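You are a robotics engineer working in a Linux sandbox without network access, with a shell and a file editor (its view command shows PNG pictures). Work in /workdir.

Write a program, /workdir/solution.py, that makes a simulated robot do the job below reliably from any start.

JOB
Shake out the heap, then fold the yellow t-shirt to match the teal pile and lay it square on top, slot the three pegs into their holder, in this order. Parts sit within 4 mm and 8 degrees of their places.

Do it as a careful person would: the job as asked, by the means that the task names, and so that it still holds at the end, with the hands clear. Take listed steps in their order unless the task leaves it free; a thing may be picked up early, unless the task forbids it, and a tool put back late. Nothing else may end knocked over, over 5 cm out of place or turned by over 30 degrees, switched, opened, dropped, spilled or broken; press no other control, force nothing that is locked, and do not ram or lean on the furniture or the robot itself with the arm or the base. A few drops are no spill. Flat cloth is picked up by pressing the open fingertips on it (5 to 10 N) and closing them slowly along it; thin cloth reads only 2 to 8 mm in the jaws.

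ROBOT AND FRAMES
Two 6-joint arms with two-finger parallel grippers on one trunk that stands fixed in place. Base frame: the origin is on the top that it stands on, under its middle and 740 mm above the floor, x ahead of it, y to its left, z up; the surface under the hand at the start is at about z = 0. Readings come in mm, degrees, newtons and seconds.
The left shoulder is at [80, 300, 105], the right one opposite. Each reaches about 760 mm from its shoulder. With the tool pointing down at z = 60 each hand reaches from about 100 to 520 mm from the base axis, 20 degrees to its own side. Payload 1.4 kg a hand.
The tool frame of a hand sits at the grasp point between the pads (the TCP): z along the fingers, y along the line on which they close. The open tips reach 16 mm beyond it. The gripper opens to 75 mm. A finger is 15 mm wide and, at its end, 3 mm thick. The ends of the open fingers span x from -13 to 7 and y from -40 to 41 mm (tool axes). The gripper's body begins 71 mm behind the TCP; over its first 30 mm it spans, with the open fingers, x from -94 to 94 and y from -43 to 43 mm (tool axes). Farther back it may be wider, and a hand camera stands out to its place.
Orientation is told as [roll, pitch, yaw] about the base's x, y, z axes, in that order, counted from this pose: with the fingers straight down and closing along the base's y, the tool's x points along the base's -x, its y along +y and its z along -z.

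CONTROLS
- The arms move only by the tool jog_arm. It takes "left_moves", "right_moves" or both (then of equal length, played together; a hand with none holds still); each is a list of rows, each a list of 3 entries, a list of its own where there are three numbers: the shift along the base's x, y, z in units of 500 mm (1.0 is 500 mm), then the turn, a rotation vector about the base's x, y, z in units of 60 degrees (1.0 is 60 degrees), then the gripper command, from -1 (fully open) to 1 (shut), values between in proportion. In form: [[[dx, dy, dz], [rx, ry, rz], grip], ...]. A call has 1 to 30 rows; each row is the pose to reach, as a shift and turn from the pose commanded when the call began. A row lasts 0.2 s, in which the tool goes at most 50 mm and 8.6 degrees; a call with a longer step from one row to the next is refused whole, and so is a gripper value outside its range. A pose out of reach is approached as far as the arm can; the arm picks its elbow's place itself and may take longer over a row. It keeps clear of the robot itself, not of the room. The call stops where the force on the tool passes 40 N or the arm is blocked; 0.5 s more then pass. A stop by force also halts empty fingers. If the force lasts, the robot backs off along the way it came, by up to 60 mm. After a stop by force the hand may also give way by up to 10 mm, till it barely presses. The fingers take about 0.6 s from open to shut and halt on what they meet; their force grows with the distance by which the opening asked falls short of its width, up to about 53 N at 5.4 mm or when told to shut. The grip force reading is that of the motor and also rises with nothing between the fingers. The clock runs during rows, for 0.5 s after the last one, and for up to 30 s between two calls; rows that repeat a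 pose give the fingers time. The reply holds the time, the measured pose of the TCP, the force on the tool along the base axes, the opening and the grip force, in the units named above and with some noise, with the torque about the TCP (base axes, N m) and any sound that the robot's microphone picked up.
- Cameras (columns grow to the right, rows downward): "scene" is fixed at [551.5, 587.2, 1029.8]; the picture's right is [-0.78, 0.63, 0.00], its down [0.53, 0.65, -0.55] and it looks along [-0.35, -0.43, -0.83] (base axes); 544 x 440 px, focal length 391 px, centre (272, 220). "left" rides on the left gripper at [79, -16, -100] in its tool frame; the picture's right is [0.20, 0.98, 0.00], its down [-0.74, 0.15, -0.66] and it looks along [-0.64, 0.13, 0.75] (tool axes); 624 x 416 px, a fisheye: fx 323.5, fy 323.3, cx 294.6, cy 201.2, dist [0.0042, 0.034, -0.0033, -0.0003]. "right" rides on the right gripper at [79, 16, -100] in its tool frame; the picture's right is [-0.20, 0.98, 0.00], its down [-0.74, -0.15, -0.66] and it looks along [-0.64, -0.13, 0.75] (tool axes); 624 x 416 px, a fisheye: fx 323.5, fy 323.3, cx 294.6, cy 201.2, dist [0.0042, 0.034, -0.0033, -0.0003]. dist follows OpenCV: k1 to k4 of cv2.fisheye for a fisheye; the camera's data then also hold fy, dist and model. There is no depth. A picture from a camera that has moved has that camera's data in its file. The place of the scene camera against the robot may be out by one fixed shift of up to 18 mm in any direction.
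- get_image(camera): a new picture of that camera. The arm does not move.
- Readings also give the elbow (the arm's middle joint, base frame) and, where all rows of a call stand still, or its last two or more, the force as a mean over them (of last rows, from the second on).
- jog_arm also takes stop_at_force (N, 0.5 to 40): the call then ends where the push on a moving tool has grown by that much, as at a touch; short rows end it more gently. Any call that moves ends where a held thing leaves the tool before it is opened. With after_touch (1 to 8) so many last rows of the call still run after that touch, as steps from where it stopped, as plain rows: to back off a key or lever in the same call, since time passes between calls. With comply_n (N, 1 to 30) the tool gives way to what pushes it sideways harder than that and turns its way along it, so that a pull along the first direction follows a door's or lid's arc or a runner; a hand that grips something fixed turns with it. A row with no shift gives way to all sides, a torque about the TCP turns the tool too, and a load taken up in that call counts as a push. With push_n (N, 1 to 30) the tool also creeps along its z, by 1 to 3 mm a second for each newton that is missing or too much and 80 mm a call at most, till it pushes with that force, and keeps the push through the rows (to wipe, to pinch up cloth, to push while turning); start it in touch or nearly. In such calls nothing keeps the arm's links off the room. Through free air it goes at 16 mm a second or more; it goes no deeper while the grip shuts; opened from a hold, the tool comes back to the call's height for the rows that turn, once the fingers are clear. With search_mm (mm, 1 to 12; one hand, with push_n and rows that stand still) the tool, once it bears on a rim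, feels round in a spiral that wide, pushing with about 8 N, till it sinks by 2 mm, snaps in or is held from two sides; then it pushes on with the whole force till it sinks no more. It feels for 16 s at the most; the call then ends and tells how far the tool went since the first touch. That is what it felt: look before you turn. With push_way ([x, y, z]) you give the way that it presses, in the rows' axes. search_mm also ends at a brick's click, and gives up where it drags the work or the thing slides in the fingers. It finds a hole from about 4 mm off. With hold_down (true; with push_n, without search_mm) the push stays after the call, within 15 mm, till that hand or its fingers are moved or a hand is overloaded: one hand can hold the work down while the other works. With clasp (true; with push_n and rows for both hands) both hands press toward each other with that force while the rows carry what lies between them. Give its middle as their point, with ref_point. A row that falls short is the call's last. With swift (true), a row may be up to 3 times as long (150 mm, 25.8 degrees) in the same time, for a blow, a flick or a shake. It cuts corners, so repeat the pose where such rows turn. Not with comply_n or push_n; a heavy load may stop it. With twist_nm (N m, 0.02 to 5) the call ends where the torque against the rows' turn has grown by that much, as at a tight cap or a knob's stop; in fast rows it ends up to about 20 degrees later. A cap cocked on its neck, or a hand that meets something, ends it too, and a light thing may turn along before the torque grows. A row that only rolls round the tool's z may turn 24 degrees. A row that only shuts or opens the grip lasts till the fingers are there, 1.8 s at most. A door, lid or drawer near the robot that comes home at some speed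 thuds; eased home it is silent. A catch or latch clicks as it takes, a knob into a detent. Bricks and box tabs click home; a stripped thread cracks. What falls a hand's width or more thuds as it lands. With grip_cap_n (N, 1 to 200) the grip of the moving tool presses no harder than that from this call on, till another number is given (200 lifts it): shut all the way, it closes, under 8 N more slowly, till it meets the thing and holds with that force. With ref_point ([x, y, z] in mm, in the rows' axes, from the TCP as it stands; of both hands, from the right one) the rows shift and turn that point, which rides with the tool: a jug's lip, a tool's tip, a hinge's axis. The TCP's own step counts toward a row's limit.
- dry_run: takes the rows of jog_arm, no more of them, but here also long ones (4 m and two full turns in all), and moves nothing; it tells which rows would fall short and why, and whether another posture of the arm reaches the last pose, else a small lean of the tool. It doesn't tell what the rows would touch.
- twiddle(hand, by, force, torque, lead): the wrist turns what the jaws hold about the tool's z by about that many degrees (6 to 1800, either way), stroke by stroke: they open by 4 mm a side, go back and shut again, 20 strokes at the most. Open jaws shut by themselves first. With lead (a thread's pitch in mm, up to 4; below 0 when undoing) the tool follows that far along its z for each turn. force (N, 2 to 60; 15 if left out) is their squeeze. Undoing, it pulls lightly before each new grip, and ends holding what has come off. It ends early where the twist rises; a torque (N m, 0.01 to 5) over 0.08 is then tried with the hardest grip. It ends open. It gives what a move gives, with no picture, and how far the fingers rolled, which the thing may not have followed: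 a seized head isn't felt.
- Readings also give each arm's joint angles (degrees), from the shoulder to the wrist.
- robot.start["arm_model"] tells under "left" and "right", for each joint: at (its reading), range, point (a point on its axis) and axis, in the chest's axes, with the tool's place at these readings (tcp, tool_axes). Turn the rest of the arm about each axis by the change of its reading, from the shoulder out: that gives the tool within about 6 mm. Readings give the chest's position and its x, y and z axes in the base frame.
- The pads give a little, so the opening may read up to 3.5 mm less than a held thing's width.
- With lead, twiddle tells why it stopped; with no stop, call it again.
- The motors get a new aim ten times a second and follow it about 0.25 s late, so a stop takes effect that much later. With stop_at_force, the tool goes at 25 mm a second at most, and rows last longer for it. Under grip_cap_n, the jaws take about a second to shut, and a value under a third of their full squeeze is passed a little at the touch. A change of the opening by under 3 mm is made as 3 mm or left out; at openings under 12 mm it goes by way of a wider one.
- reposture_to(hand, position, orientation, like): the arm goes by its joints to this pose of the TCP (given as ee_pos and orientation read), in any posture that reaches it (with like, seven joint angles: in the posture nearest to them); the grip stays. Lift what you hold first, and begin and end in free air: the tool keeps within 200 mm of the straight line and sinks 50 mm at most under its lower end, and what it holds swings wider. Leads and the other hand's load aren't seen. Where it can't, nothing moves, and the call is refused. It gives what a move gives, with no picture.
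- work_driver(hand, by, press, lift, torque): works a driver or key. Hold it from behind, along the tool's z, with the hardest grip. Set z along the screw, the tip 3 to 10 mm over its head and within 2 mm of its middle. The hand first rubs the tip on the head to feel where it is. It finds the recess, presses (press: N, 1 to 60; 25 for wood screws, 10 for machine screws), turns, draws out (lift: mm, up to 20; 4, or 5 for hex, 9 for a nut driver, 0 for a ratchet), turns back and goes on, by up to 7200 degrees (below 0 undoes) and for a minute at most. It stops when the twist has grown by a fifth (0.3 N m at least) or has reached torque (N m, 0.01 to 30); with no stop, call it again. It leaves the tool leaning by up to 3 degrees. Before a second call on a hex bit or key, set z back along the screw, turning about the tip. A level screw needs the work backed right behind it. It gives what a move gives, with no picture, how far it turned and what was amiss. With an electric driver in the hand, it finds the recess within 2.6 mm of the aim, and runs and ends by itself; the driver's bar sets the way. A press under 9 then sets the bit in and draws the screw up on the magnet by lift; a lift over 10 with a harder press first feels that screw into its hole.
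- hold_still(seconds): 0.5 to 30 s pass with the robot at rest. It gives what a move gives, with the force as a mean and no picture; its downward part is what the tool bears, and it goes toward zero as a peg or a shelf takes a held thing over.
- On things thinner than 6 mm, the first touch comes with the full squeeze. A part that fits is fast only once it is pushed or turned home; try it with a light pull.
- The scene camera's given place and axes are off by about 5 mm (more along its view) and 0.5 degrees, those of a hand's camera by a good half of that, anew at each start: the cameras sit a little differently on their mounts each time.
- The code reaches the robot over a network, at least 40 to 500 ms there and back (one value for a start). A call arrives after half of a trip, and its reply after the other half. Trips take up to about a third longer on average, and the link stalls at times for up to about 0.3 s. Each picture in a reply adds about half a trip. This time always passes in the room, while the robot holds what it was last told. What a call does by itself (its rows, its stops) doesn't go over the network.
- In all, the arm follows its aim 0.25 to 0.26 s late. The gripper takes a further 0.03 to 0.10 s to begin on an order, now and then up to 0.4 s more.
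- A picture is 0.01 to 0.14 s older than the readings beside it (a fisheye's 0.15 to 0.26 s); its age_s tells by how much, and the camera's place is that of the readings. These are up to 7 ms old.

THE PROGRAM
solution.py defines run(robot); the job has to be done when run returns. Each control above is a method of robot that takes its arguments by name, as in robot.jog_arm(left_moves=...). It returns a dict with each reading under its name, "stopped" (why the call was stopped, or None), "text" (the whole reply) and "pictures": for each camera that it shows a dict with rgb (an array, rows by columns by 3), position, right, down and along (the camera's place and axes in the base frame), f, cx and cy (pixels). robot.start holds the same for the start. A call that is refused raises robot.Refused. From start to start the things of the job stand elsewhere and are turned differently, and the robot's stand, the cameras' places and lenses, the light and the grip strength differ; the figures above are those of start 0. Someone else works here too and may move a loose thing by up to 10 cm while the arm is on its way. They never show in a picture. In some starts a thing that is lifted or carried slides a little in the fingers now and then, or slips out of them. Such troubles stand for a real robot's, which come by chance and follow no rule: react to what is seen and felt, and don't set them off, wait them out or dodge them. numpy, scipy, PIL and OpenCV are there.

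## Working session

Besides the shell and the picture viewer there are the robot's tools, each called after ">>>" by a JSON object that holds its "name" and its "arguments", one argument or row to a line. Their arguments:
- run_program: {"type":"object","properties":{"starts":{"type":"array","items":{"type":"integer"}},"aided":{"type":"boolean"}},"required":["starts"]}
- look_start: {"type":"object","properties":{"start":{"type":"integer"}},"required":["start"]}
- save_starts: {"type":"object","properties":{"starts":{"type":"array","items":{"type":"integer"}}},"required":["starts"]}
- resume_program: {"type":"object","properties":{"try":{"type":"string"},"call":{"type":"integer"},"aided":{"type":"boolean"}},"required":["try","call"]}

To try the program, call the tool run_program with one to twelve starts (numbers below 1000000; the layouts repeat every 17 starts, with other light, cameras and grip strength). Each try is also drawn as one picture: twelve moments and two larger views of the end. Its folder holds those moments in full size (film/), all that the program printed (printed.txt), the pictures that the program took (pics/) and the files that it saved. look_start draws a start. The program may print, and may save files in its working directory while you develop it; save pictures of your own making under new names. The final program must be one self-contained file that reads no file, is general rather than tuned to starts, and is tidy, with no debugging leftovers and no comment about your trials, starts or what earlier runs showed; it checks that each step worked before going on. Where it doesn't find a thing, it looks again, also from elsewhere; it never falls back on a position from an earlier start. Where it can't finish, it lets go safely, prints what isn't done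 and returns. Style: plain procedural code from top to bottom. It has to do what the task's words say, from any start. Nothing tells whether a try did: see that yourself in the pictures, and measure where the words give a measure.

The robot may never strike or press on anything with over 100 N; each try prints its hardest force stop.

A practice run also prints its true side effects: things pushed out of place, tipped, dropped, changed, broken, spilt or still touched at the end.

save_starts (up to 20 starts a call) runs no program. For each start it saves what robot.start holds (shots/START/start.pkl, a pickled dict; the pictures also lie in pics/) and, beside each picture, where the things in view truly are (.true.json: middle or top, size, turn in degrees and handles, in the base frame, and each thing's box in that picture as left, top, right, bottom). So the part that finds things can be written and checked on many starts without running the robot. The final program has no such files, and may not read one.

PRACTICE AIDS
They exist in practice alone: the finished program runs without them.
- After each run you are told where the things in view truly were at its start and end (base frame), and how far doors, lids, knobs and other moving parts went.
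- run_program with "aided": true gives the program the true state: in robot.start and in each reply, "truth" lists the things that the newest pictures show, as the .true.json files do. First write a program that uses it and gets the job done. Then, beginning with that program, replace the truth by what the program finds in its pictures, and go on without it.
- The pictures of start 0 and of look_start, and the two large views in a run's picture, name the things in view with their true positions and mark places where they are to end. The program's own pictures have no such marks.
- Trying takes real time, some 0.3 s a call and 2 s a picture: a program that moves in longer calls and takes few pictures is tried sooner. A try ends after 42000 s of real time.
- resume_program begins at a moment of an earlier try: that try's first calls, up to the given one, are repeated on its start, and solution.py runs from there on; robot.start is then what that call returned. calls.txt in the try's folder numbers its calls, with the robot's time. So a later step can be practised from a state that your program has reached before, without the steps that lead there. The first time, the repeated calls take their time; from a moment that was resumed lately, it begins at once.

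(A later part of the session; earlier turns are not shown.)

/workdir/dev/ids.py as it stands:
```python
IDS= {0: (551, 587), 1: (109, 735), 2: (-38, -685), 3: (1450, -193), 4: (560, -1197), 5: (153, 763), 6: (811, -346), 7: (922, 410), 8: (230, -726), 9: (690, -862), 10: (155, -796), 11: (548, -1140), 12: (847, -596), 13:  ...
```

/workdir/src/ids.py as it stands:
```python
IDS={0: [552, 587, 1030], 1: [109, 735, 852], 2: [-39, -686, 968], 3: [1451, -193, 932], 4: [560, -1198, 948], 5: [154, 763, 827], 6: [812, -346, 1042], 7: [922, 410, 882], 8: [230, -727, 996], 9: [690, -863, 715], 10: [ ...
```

View /tmp/a.jpg

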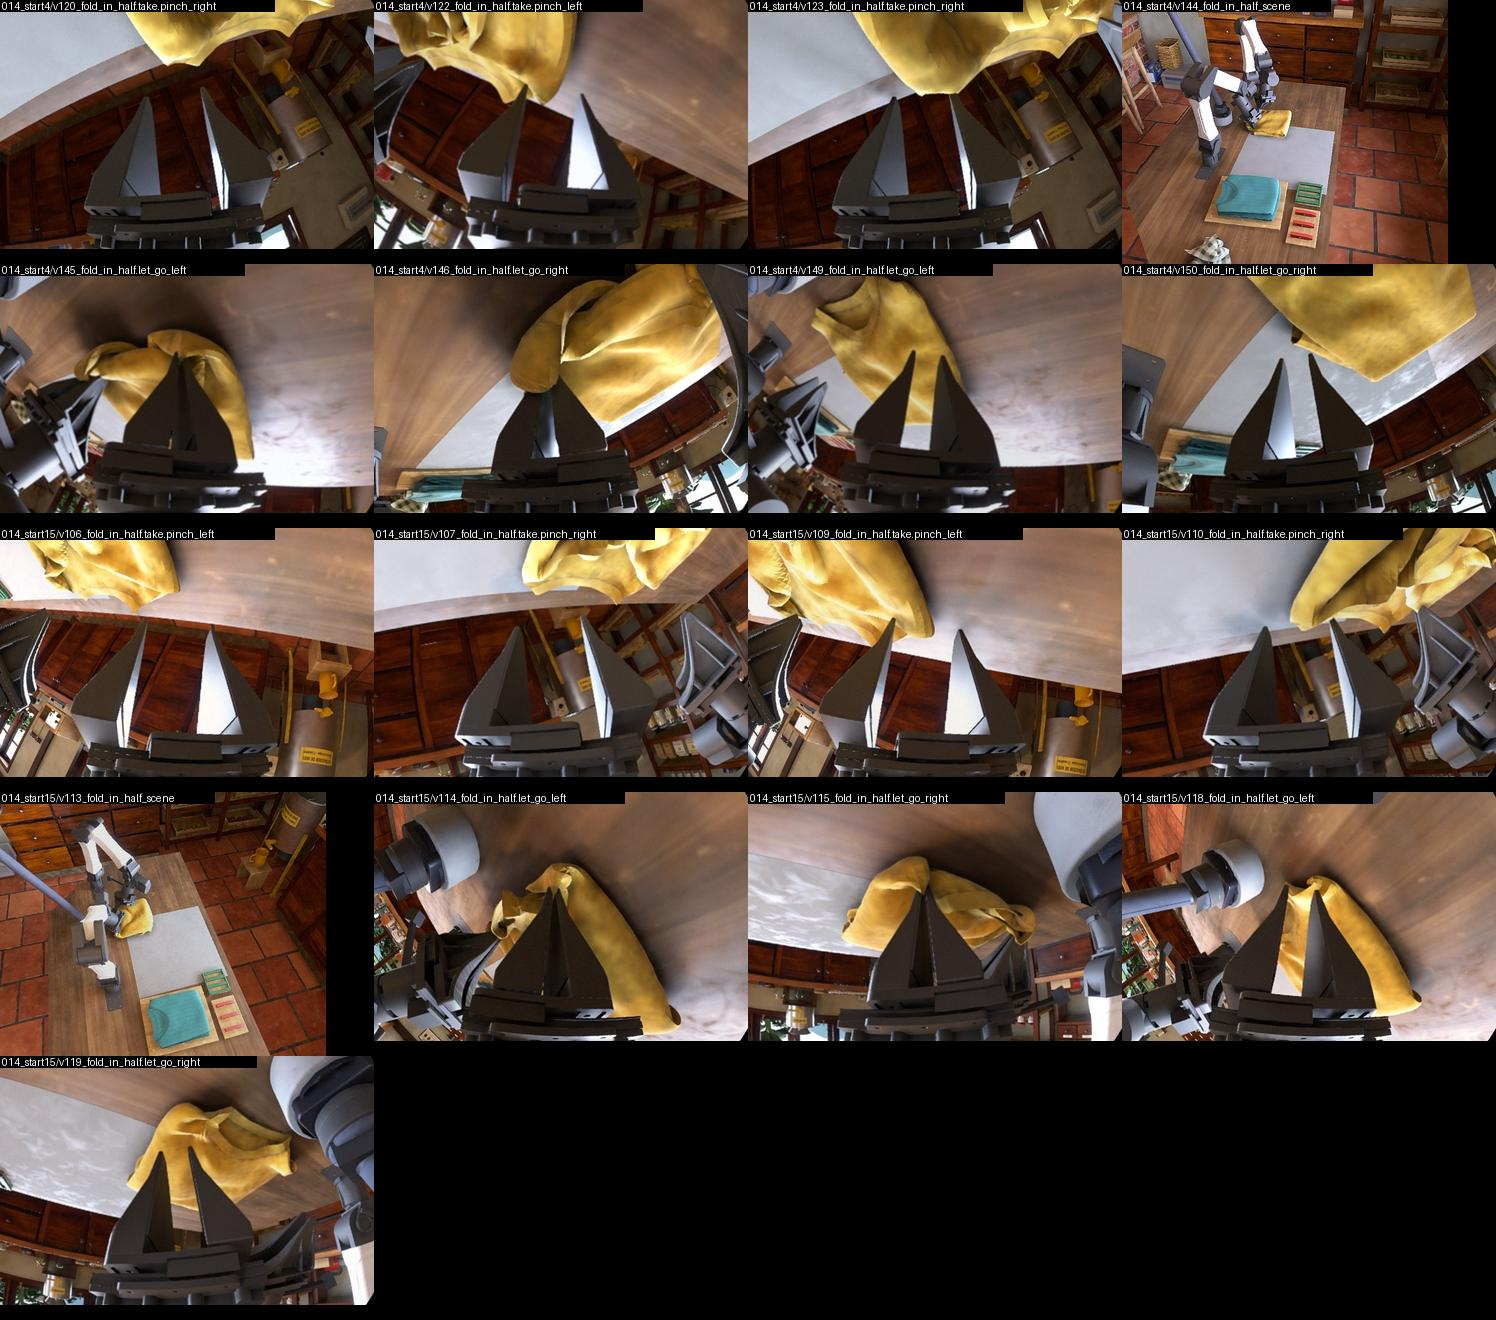

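```bash
cd /workdir; ls; ls runs | tail -30; wc -l src/*.py; cat src/build.sh; cat src/a_arm.py
```

```text
dev
pics
runs
shots
solution.py
src
start0
012_start1
012_start13
012_start15
012_start16
012_start18
012_start21
012_start25
012_start30
012_start32
012_start33
012_start4
012_start8
013_start1
013_start2
013_start3
013_start4
013_start5
013_start6
014_start1
014_start13
014_start15
014_start16
014_start18
014_start2
014_start21
014_start25
014_start3
014_start4
014_start5
014_start8
  273 src/a_arm.py
  139 src/b_see.py
  155 src/c_cloth.py
  234 src/d_shirt.py
   82 src/fake.py
   11 src/fk.py
    1 src/ids.py
   50 src/job11.py
   32 src/job13.py
   58 src/job14.py
   38 src/z_dbg.py
 1073 total
cd /workdir/src; cat a_arm.py b_see.py c_cloth.py d_shirt.py $(ls e_*.py 2>/dev/null) z_dbg.py ids.py $1 > ../solution.py
from itertools import product

import cv2
import numpy as np
from scipy.spatial.transform import Rotation as Rot

HANDS = ("left", "right")
SIDE = {"left": 1, "right": -1}
OTHER = {"left": "right", "right": "left"}
BASE = {"left": np.array([60.0, 300.0]), "right": np.array([60.0, -300.0])}
TOOL_DOWN = np.diag([-1.0, 1.0, -1.0])
TIP = np.array([-3.0, 0.0, 16.0])  # middle of the fingertips, in the tool frame
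WRIST_TO_TIP = TIP + [43.5, 0, 166.5]
UP = np.array([0.0, 0.0, 1.0])
AHEAD = np.array([1.0, 0.0])
JOINT_RANGE = np.array([[-140, -84, 48, -83, -83, -113], [140, 114, 168, 83, 83, 113]])
# Balls that stand for the left arm (the right one mirrors y): link, centre in the link's frame, radius.
BALLS = np.array([
    [0, 0, 0, 137, 50], [0, 0, -10, 262, 58], [1, 0, -5, 70, 39], [1, 0, -5, 125, 25], [1, 0, -7, 180, 24],
    [1, -5, -19, 265, 22], [2, 0, -25, 49, 20], [2, -78, 0, 79, 30], [2, -35, 0, 79, 25], [3, 7, -13, 36, 20],
    [4, 8, 0, -83, 30], [4, -82, -38, -92, 14], [4, -88, 35, -92, 12], [4, 81, -23, -135, 14],
    [4, 70, 26, -98, 10], [4, -45, 0, -100, 25], [4, 3, 0, -10, 14]])
RADII = BALLS[:, 4]

state = {}  # the robot, its newest readings and the openings asked of the jaws


class Setback(Exception):
    """A step did not work out."""


# ---------------------------------------------------------------- geometry

def unit(v):
    v = np.asarray(v, float)
    return v / (np.linalg.norm(v) + 1e-12)


def at(p, z):
    return np.array([p[0], p[1], z], float)


def left_of(d):
    return np.array([-d[1], d[0]])


def angle(d):
    return np.degrees(np.arctan2(d[1], d[0]))


def heading(degrees):
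    return np.array([np.cos(np.radians(degrees)), np.sin(np.radians(degrees))])


def turn(axis, degrees):
    """Rotations about one axis."""
    return Rot.from_rotvec(np.multiply.outer(np.radians(degrees), unit(axis))).as_matrix()


def tilt(lean):
    """Turn that leans the fingertips along `lean`, by its length in degrees."""
    return turn([lean[1], -lean[0], 0], np.hypot(*lean))


def tool(yaw, lean=(0, 0)):
    return tilt(lean) @ turn(UP, yaw) @ TOOL_DOWN


def axes_from(x, z):
    """Tool axes with this x, and z as near to the given one as that allows."""
    x = unit(x)
    z = unit(z - x * (x @ z))
    return np.column_stack([x, np.cross(z, x), z])


def turn_between(Ra, Rb):
    return np.degrees(Rot.from_matrix(Rb @ Ra.T).as_rotvec())


def between(a, b, t):
    """The pose a share t of the way from a to b. A pose is (place of the fingertips, tool axes as columns)."""
    return a[0] + (b[0] - a[0]) * t, cv2.Rodrigues(np.radians(turn_between(a[1], b[1])) * t)[0] @ a[1]


# ---------------------------------------------------------------- arm model

def joints(hand, p, R):
    """Joint angles for a pose or a stack of poses. Beyond reach the elbow bends backward."""
    wrist = p - R @ WRIST_TO_TIP - at(BASE[hand], 105)
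    swing = np.arctan2(wrist[..., 1], wrist[..., 0])
    cos, sin = np.cos(swing)[..., None], np.sin(swing)[..., None]
    out, left, up = cos * R[..., 0, :] + sin * R[..., 1, :], cos * R[..., 1, :] - sin * R[..., 0, :], R[..., 2, :]
    pitch = np.arctan2(out[..., 2], up[..., 2]) % (2 * np.pi)
    r = np.hypot(wrist[..., 0], wrist[..., 1]) - 20 - 73.9 * np.sin(pitch)
    h = wrist[..., 2] - 73.9 * np.cos(pitch)
    c = (r * r + h * h - 264 ** 2 - 252.2 ** 2) / (2 * 264 * 252.2)
    bend = np.arccos(np.clip(c, -1, 1)) - np.maximum(0, c - 1)
    shoulder = np.arctan2(r, h) - np.arctan2(252.2 * np.sin(bend), 264 + 252.2 * np.cos(bend))
    elbow = bend + np.radians(13.77)
    x = out * np.cos(pitch)[..., None] - up * np.sin(pitch)[..., None]
    return np.degrees(np.stack([swing, shoulder, elbow, pitch - shoulder - elbow,
                                np.arcsin(np.clip(left[..., 2], -1, 1)), np.arctan2(-x[..., 1], x[..., 0])], -1))


def frames(hand, q):
    """Origins and axes of the links for a stack of joint angles; the last one is the tool's pose."""
    x, y, z = np.eye(3)
    swing = turn(z, q[:, 0])
    upper, fore, wrist = [swing @ turn(y, a) for a in (q[:, 1], q[:, 1:3].sum(1) - 13.77, q[:, 1:4].sum(1))]
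    neck = wrist @ turn(x, -q[:, 4])
    axes = [upper, fore, wrist, neck, neck @ turn(z, q[:, 5])]
    steps = [at(BASE[hand], 105) + 20 * swing @ x, 264 * upper @ z, 252.2 * fore @ z, 73.9 * wrist @ z,
             axes[4] @ WRIST_TO_TIP]
    return np.cumsum(steps, 0), np.array(axes)


def balls(hand, q):
    """Centres of the arm's balls, for each row of joint angles."""
    origins, axes = frames(hand, np.atleast_2d(q))
    link = BALLS[:, 0]
    return np.swapaxes(origins[link], 0, 1) + np.einsum("bnij,bj->nbi", axes[link], BALLS[:, 1:4] * [1, SIDE[hand], 1])


def gap(a, b):
    """Least distance between two arms, given by their balls."""
    return (np.linalg.norm(a[:, :, None] - b[:, None], axis=-1) - RADII[:, None] - RADII).min((1, 2))


def strain(hand, q, other, floor):
    """By how much postures break the joints' ranges or come too near the table, the trunk or the other arm."""
    own = balls(hand, q)
    excess = [
        np.maximum(JOINT_RANGE[0] - q, q - JOINT_RANGE[1]).max(1),
        np.minimum(q[:, 2] - 123, q[:, 2] + 0.35 * q[:, 3] - 146),
        (floor + 6 + RADII - own[..., 2])[:, :-1].max(1),
        (58 + RADII - np.linalg.norm(own[..., :2], axis=-1)).max(1),
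        (105 + RADII - np.linalg.norm(own - at(BASE[OTHER[hand]], 50), axis=-1)).max(1),
        np.zeros(len(q)) if other is None else (36 - gap(own, other)) / 2]
    return (np.maximum(0, excess) ** 2).sum(0)


def plan(wishes, care=(1, 1, 1, 0), floor=0, before=None):
    """Tool axes, as near to each hand's wish as the arms can take them.

    A wish is (places, axes). `care` weighs the errors of the tool's x, y and z and of the slope of its y;
    `before` holds the poses just before, to whose joint angles the new ones keep close.
    """
    dice = np.random.default_rng(0)
    best = {h: (before or wishes)[h][1] for h in wishes}
    arms = {h: None if h in wishes else balls(h, joints(h, *pose(h))) for h in HANDS}
    total = {}
    for spread in (30, 18, 10, 6, 3, 1.5):
        for h, (places, wish) in wishes.items():
            turns = Rot.from_rotvec(dice.normal(0, spread, (120, 3)), degrees=True).as_matrix()
            R = np.concatenate([[best[h], wish], turns @ best[h]])
            cost = ((R - wish) ** 2).sum(1) @ care[:3] + care[3] * (R[:, 2, 1] - wish[2, 1]) ** 2
            for p in np.atleast_2d(places):
                q = joints(h, p, R)
                cost += strain(h, q, arms[OTHER[h]], floor) / 30 + (np.maximum(0, abs(q[:, 4]) - 55) / 50) ** 2
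            if before:
                cost += (((q - joints(h, *before[h])) / 55) ** 4).sum(1)
            best[h], arms[h], total[h] = R[cost.argmin()], balls(h, q[cost.argmin()]), cost.min()
    return best, sum(total.values())


def planned(stations, care, floor=0):
    """Stations (dicts of the hands' wished poses), cut short and given axes that the arms can take."""
    done = [{h: pose(h) for h in stations[0]}]
    for a, b in zip(done[:1] + list(stations), stations):
        count = 1 + int(max(max(np.linalg.norm(b[h][0] - a[h][0]) / 70,
                                np.linalg.norm(turn_between(a[h][1], b[h][1])) / 25) for h in b))
        for t in np.linspace(0, 1, count + 1)[1:]:
            wishes = {h: between(a[h], b[h], t) for h in b}
            axes, cost = plan(wishes, care, floor, done[-1])
            done.append({h: (wishes[h][0], axes[h]) for h in b})
            trace(done[-1], wishes, cost)  #dbg
    return done[1:]


# ---------------------------------------------------------------- moving

def reading(hand, name):
    return state["readings"][hand + "_" + name]


def pose(hand):
    R = Rot.from_euler("xyz", reading(hand, "orientation"), degrees=True).as_matrix() @ TOOL_DOWN
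    return np.array(reading(hand, "ee_pos"), float) + R @ TIP, R


def play(rows, **options):
    """Play each hand's rows of (place, axes, opening); tells why they were stopped, if they were."""
    count = len(next(iter(rows.values())))
    for first in range(0, count, 30):
        moves = {}
        for hand, own in rows.items():
            p0, R0 = own[first - 1][:2] if first else pose(hand)
            moves[hand + "_moves"] = [
                [((p - R @ TIP - p0 + R0 @ TIP) / 500).tolist(), (turn_between(R0, R) / 60).tolist(),
                 float(np.clip(1 - opening / 37.5, -1, 1))]
                for p, R, opening in own[first:first + 30]]
            state["opening"][hand] = own[first:first + 30][-1][2]
        state["readings"] = state["robot"].jog_arm(**moves, **options)
        note(rows)  #dbg
        if state["readings"]["stopped"]:
            return state["readings"]["stopped"]
    return None


def go(*stations, step=46, opening=None, rest=0, **options):
    """Straight moves through stations (dicts of the hands' poses), in rows of at most `step` mm."""
    path = [{h: pose(h) for h in stations[0]}, *stations]
    degrees = 20 if options.get("swift") else 8
    total = np.cumsum([0] + [1e-6 + max(
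        max(np.linalg.norm(b[h][0] - b[h][1] @ TIP - a[h][0] + a[h][1] @ TIP) / step,
            np.linalg.norm(turn_between(a[h][1], b[h][1])) / degrees) for h in a) for a, b in zip(path, path[1:])])
    marks = np.interp(np.linspace(0, total[-1], int(total[-1]) + 2)[1:], total, np.arange(len(path)))
    rows = {h: [] for h in path[0]}
    for mark in list(marks) + [marks[-1]] * rest:
        i = min(int(mark), len(path) - 2)
        for h, own in rows.items():
            own.append((*between(path[i][h], path[i + 1][h], mark - i),
                        state["opening"][h] if opening is None else opening))
    return play(rows, **options)


def shifted(hands, shift):
    """The hands' poses, moved by one shift."""
    return {h: (pose(h)[0] + shift, pose(h)[1]) for h in hands}


def fly(goals, above=120, opening=None):
    """Quick moves of empty hands by their joints at a safe height, one after the other where they would meet."""
    ends = [{h: pose(h) for h in goals}, goals]
    if max(np.linalg.norm((goals[h][0] - pose(h)[0])[:2]) + np.linalg.norm(turn_between(goals[h][1], pose(h)[1]))
           for h in goals) < 50:
        return go(goals, opening=opening, rest=1)
    raised = []
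    for end in ends:
        wishes = {h: (at(p, max(p[2], above)), R) for h, (p, R) in end.items()}
        axes = plan(wishes, floor=above - 40)[0]
        raised.append({h: (wishes[h][0], axes[h]) for h in goals})
    first, last = [{h: joints(h, *end.get(h, pose(h))) for h in HANDS} for end in raised]
    t = np.linspace(0, 1, 25)
    routes = []
    for share, lead in ((1, "left"), (0.7, "left"), (0.7, "right"), (0.5, "left"), (0.5, "right")):
        q = {h: first[h] + np.outer(np.clip((t if h == lead else t - 1 + share) / share, 0, 1), last[h] - first[h])
             for h in HANDS}
        routes.append((sum(strain(h, q[h], balls(OTHER[h], q[OTHER[h]]), 0).max() for h in goals) - 40 * share, q))
    log('  fly', [round(r[0]) for r in routes])  #dbg
    tools = {h: [part[-1] for part in frames(h, q)] for h, q in min(routes, key=lambda r: r[0])[1].items()}
    middle = [{h: (at(tools[h][0][i], max(tools[h][0][i][2], above)), tools[h][1][i]) for h in goals}
              for i in range(len(t))]
    return go(*middle, goals, step=100, opening=opening, rest=1, swift=True)


def park(centre=(340, 0), radius=260):
    """Put the arms where they hide least of a patch of the table from the scene camera."""
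    eye = np.array(state["robot"].start["pictures"]["scene"]["position"], float)
    spots = np.array([at(centre + r * radius * heading(a), 0) for r in (0.5, 1) for a in range(0, 360, 15)])
    sight = (eye - spots) / np.linalg.norm(eye - spots, axis=1)[:, None]
    goals = {}
    for hand in HANDS:
        options = []
        for swing, r in product((70, 100, 130), (250, 380)):
            out = heading(SIDE[hand] * swing)
            goal = at(BASE[hand] + r * out, 150), tool(angle(out), out * 12)
            miss = np.linalg.norm(np.cross(balls(hand, joints(hand, *goal))[0, :, None] - spots, sight), axis=-1)
            options.append(((miss < np.maximum(RADII, 45)[:, None] + 25).any(0).sum() + swing / 100 + r / 1000, goal))
        goals[hand] = min(options, key=lambda o: o[0])[1]
    fly(goals, above=140)
```

```bash
cd /workdir; cat src/b_see.py src/c_cloth.py
```

```text
# ---------------------------------------------------------------- seeing

def look(camera):
    reply = state["robot"].get_image(camera=camera)
    keep(camera, reply)  #dbg
    return reply["pictures"][camera]


def project(picture, points):
    axes = np.array([picture["right"], picture["down"], picture["along"]], float)
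    q = (points - np.array(picture["position"], float)) @ axes.T
    if "dist" in picture:
        r = np.hypot(q[..., 0], q[..., 1]) + 1e-9
        theta = np.arctan2(r, q[..., 2])
        scale = theta * np.polyval(list(picture["dist"])[::-1] + [1], theta ** 2) / r
    else:
        scale = 1 / np.maximum(q[..., 2], 1)
    return (picture["cx"] + picture["f"] * q[..., 0] * scale,
            picture["cy"] + picture.get("fy", picture["f"]) * q[..., 1] * scale)


def grid(centre, half, step, along=AHEAD):
    """Places on the table, row by row along `along`; `half` is the half length and half width."""
    s, t = np.meshgrid(*[np.arange(-v, v + step / 2, step) for v in np.broadcast_to(half, 2)], indexing="ij")
    return np.asarray(centre[:2], float) + s[..., None] * along + t[..., None] * left_of(along)


def top_view(picture, places, z):
    """The picture's colours at these places of a level plane; black where it does not show them."""
    u, v = project(picture, np.dstack([places, np.full(places.shape[:2], float(z))]))
    smooth = cv2.GaussianBlur(np.asarray(picture["rgb"], np.float32), (0, 0), 0.6)
    return cv2.remap(smooth, u.astype(np.float32), v.astype(np.float32), cv2.INTER_LINEAR)


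def disc(pixels):
    return cv2.getStructuringElement(cv2.MORPH_ELLIPSE, (int(pixels) | 1, int(pixels) | 1))


def morph(mask, operation, pixels):
    return cv2.morphologyEx(mask.astype(np.uint8), operation, disc(pixels)) > 0


def yellowness(view):
    r, g, b = view[..., 0], view[..., 1], view[..., 2]
    return np.where(r > g - 12, (g - b - 0.7 * (r - g)) / (g + 60), 0)


def yellow(view, step):
    """Yellow cloth, with the narrow highlights on it that the camera shows as white."""
    cloth = yellowness(view) > 0.11
    white = (view[..., :2].min(-1) > 246) & ~cloth
    narrow = white & ~morph(morph(white, cv2.MORPH_OPEN, 24 / step), cv2.MORPH_DILATE, 16 / step)
    return cloth | (narrow & morph(cloth, cv2.MORPH_DILATE, 20 / step))


def teal(view, step):
    r, g, b = view[..., 0], view[..., 1], view[..., 2]
    return (np.minimum(g, b + 15) - r) / (g + 40) > 0.13


def footprint(picture, colour, centre, half, step, heights):
    """Points of the table under the largest thing of a colour that fills these heights."""
    places = grid(centre, half, step)
    views = [top_view(picture, places, z) for z in heights]
    mask = morph(np.all([colour(v, step) for v in views], 0), cv2.MORPH_OPEN, 5 / step)
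    count, labels = cv2.connectedComponents(mask.astype(np.uint8))
    if count < 2:
        return np.zeros((0, 2))
    weight = np.clip(yellowness(views[0]) - 0.15, 0.001, 0.1) if colour is yellow else mask
    largest = (labels == 1 + np.bincount(labels.ravel(), weight.ravel())[1:].argmax()).astype(np.uint8)
    cv2.drawContours(largest, cv2.findContours(largest, cv2.RETR_EXTERNAL, cv2.CHAIN_APPROX_NONE)[0], -1, 1, -1)
    return places[largest > 0]


def nearby(points, p, radius):
    return points[np.linalg.norm(points - p[:2], axis=1) < radius]


def tip_of(points, out):
    reach = points @ out
    return points[reach > reach.max() - 3].mean(0)


def corner_of(points, side, end):
    """Where a thing's side and end meet; `side` and `end` point outward, at right angles."""
    p = tip_of(points, unit(side + end))
    for _ in range(2):
        back, inward = (p - points) @ end, (p - points) @ side
        along_side = points[(back > 12) & (back < 36)]
        along_end = points[(inward > 6) & (inward < 32)]
        if min(len(along_side), len(along_end)) < 10:
            break
        p = side * np.percentile(along_side @ side, 99) + end * np.percentile(along_end @ end, 99)
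    return p


def farthest_pair(points):
    hull = cv2.convexHull(points.astype(np.float32))[:, 0].astype(float)
    apart = np.linalg.norm(hull[:, None] - hull, axis=-1)
    return hull[list(np.unravel_index(apart.argmax(), apart.shape))]


def box_of(points, toward=AHEAD):
    """Middle, axis (the one nearest to `toward`), length and width of the tightest box."""
    centre, _, degrees = cv2.minAreaRect(points.astype(np.float32))
    axis = max((heading(degrees + k) for k in (0, 90, 180, 270)), key=lambda d: d @ toward)
    return np.array(centre), axis, np.ptp(points @ axis), np.ptp(points @ left_of(axis))


def see_shirt(thick=8):
    """The shirt's footprint in the scene camera, with the arms out of the way."""
    park()
    points = footprint(look("scene"), yellow, (350, 80), (290, 480), 2, (1, thick))
    if len(points) < 2000:
        raise Setback("the yellow shirt is not in sight")
    return points + state["scene shift"]


def look_down(hand, target, height=360):
    """A picture from as nearly straight above `target` as the hand's camera gets."""
    start = state["robot"].start["pictures"][hand]
    p0, R0 = state["start pose"][hand]
    mount = R0.T @ (np.array(start["position"]) - p0)
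    sight = R0.T @ unit(np.array(start["along"]) - 0.25 * np.array(start["down"]))
    out = unit(target[:2] - BASE[hand])
    other = balls(OTHER[hand], joints(OTHER[hand], *pose(OTHER[hand])))
    options = []
    for back, aside in product(range(-80, 400, 40), (0, -60, 60)):
        eye = target + at(left_of(out) * aside - out * back, height)
        R = turn(target - eye, np.arange(0, 360, 10)) @ Rot.align_vectors([unit(target - eye)], [sight])[0].as_matrix()
        p = eye - R @ mount
        q = joints(hand, p, R)
        cost = np.hypot(back, aside) + 0.3 * abs(q[:, 5]) + 10 * strain(hand, q, other, 100)
        options.append((cost.min(), p[cost.argmin()], R[cost.argmin()]))
    fly({hand: min(options, key=lambda o: o[0])[1:]}, above=170, opening=75)
    go(shifted([hand], 0))
    return look(hand)


# ---------------------------------------------------------------- holding cloth

HOVER = 55  # how far the hand stands back to look at what it is to pinch
ALONG_EDGE = (1, 0.12, 0.12, 0)  # cloth bends freely about the fingertips' edge, the tool's x


def held(hand):
    return reading(hand, "grip_width") > 0.8


def spot(p, inward, find, camera=None):
    """A place to pinch on the cloth's edge. `find` picks it from the points seen around it;
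    `camera` is the side on which the hand's camera is to be, if it matters."""
    return {"p": np.asarray(p[:2], float), "inward": unit(inward), "find": find, "camera": camera}


def tip_spot(p, out, inward=None, camera=None):
    """On the tip of the cloth at p, which points along `out`."""
    def find(near):
        return tip_of(near - np.outer(((near - p) @ left_of(out)) ** 2 / 60, out), out)
    return spot(p, -out if inward is None else inward, find, camera)


def edge_spot(points, side, end, back, camera=None, slant=0):
    """On the edge that faces `side`, `back` mm from its corner with the edge that faces `end`;
    the pinch goes in by `slant` degrees askew, toward the diagonal."""
    def find(near):
        return corner_of(near, side, end) - end * back
    return spot(find(points), -heading(slant) @ [side, end], find, camera)


def pinch_axes(spots, depth, slope, floor):
    """Tool axes for closing across each edge, with the inner fingertip raised by `slope` degrees."""
    options = []
    for turns in product((0, 180), repeat=len(spots)):
        wishes = {}
        for (h, s), extra in zip(spots.items(), turns):
            R = tool(angle(s["inward"]) + 90 + extra, s["inward"] * slope)
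            if s["camera"] is None or R[:2, 0] @ s["camera"] > 0:
                wishes[h] = np.array([at(s["p"], floor + HOVER) - at(R[:2, 2], 0) * HOVER,
                                      at(s["p"], floor + 8), at(s["p"] + s["inward"] * depth, floor + 3)]), R
        if len(wishes) == len(spots):
            options.append(plan(wishes, (0.15, 1, 0.15, 12), floor))
    axes, cost = min(options, key=lambda o: o[1])
    trace({h: (at(s['p'], floor + 3), axes[h]) for h, s in spots.items()}, None, cost)  #dbg
    return axes


def pinch(spots, depth, thick, slope, floor, above):
    """Set one fingertip `depth` mm inside each edge and sweep the edge against it with the other."""
    axes = pinch_axes(spots, depth, slope, floor)
    across = {h: R[:, 1] * np.sign(R[:2, 1] @ spots[h]["inward"]) for h, R in axes.items()}
    opening = min(75, (depth + 13) / np.cos(np.radians(slope)))
    edge = {h: s["p"] for h, s in spots.items()}

    def over(height, back=0):
        return {h: (at(edge[h] + spots[h]["inward"] * depth - across[h][:2] * opening / 2 - R[:2, 2] * back,
                       floor + height + abs(across[h][2]) * opening / 2), R) for h, R in axes.items()}

    fly(over(HOVER, HOVER / 2), above, opening)
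    for _ in range(2):
        moved = 0
        for h, s in spots.items():
            near = nearby(footprint(look(h), yellow, edge[h], 85, 1, (floor + 1, floor + thick)), edge[h], 70)
            if len(near) < 150:
                raise Setback("the cloth is not where it was seen")
            found = s["find"](near)
            log('  refine', h, edge[h].round(), (found - edge[h]).round(1))  #dbg
            moved = max(moved, np.linalg.norm(found - edge[h]))
            edge[h] = found
        if moved < 22:
            break
        go(over(HOVER, HOVER / 2), rest=1)
    go(over(thick + 16), over(4), step=22)
    for h in spots: look(h)  #dbg
    rows = {}
    for h in spots:
        p, R = pose(h)
        closing = across[h] * [1, 1, -np.sign(across[h][2])] / 2
        rows[h] = [(p + closing * opening * (1 - share), R, opening * share)
                   for share in (1, 1, 1, 1, 0.8, 0.6, 0.4, 0.2, 0, 0)]
    play(rows, push_n=V['push'], push_way=[0, 0, -1])
    for h in spots:
        state["grip"][h] = {"edge": edge[h], "inward": spots[h]["inward"], "pose": pose(h)}


def take(spots, depth=24, thick=6, slope=6, floor=0, above=110, least=0.8):
    """Pinch the cloth at these spots, deeper where a hand gets less than `least` mm of it."""
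    for attempt in range(3):
        pinch(spots, depth + 8 * attempt, thick, slope, floor, above)
        spots = {h: dict(s, p=state["grip"][h]["edge"]) for h, s in spots.items()
                 if reading(h, "grip_width") < (least if attempt < 2 else 0.8)}
        if not spots:
            return
        log('MISS', list(spots))  #dbg
        let_go({h: -s["inward"] * 25 for h, s in spots.items()})
    raise Setback("the fingers do not get hold of the cloth")


def carry(stations, care=ALONG_EDGE, floor=0, **options):
    """Move with cloth in the hands and check that it is still there."""
    route = planned(stations, care, floor)
    for _ in range(2):
        stopped = go(*route, **options)
        if not all(held(h) for h in route[0]):
            raise Setback("the cloth slipped from the fingers")
        if not stopped:
            return
        away = [sum(np.linalg.norm(p - pose(h)[0]) for h, (p, _) in station.items()) for station in route]
        route = route[np.argmin(away):]
    raise Setback("the arm was stopped: " + stopped)


def let_go(sweeps, gap=16):
    """Open the hands and brush the pinched edges flat, each along its sweep."""
    for h in sweeps: look(h)  #dbg
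    widths = {h: reading(h, "grip_width") + gap for h in sweeps}
    play({h: [(pose(h)[0] + UP * abs(pose(h)[1][2, 1]) * gap / 2, pose(h)[1], widths[h])] * 2 for h in sweeps})
    go(*planned([{h: (pose(h)[0] + at(sweep * share, rise), pose(h)[1]) for h, sweep in sweeps.items()}
                 for share, rise in ((1, 4), (1.3, 55))], (1, 1, 1, 0)), step=28)
    for h in sweeps: look(h)  #dbg


def span():
    return np.linalg.norm(pose("left")[0] - pose("right")[0])


def midpoint():
    return (pose("left")[0] + pose("right")[0])[:2] / 2


def tension():
    across = unit(pose("left")[0] - pose("right")[0])
    return (np.array(reading("right", "wrist_force")) - reading("left", "wrist_force")) @ across / 2


def pair(centre, half, z, yaw=0, hang=0, lean=10):
    """Both hands `half` mm to the left and right of a centre, turned with the cloth that they hold.

    Since the pinch the line between them has turned to `yaw`, and the cloth about that line by `hang`
    degrees; `lean` is how far the fingertips point toward the cloth.
    """
    grips = state["grip"]
    line = at(left_of(heading(yaw)), 0)
    swing = turn(UP, angle(line) - angle(grips["left"]["pose"][0] - grips["right"]["pose"][0]))
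    station = {}
    for h in HANDS:
        inward = at(grips[h]["inward"], 0)
        edge = np.cross(UP, inward)
        edge = turn(line, hang) @ swing @ edge * np.sign(edge @ grips[h]["pose"][1][:, 0])
        fingers = turn(line, hang) @ swing @ inward * np.tan(np.radians(lean)) - UP
        station[h] = at(centre, z) + SIDE[h] * half * line, axes_from(edge, fingers)
    return station
```

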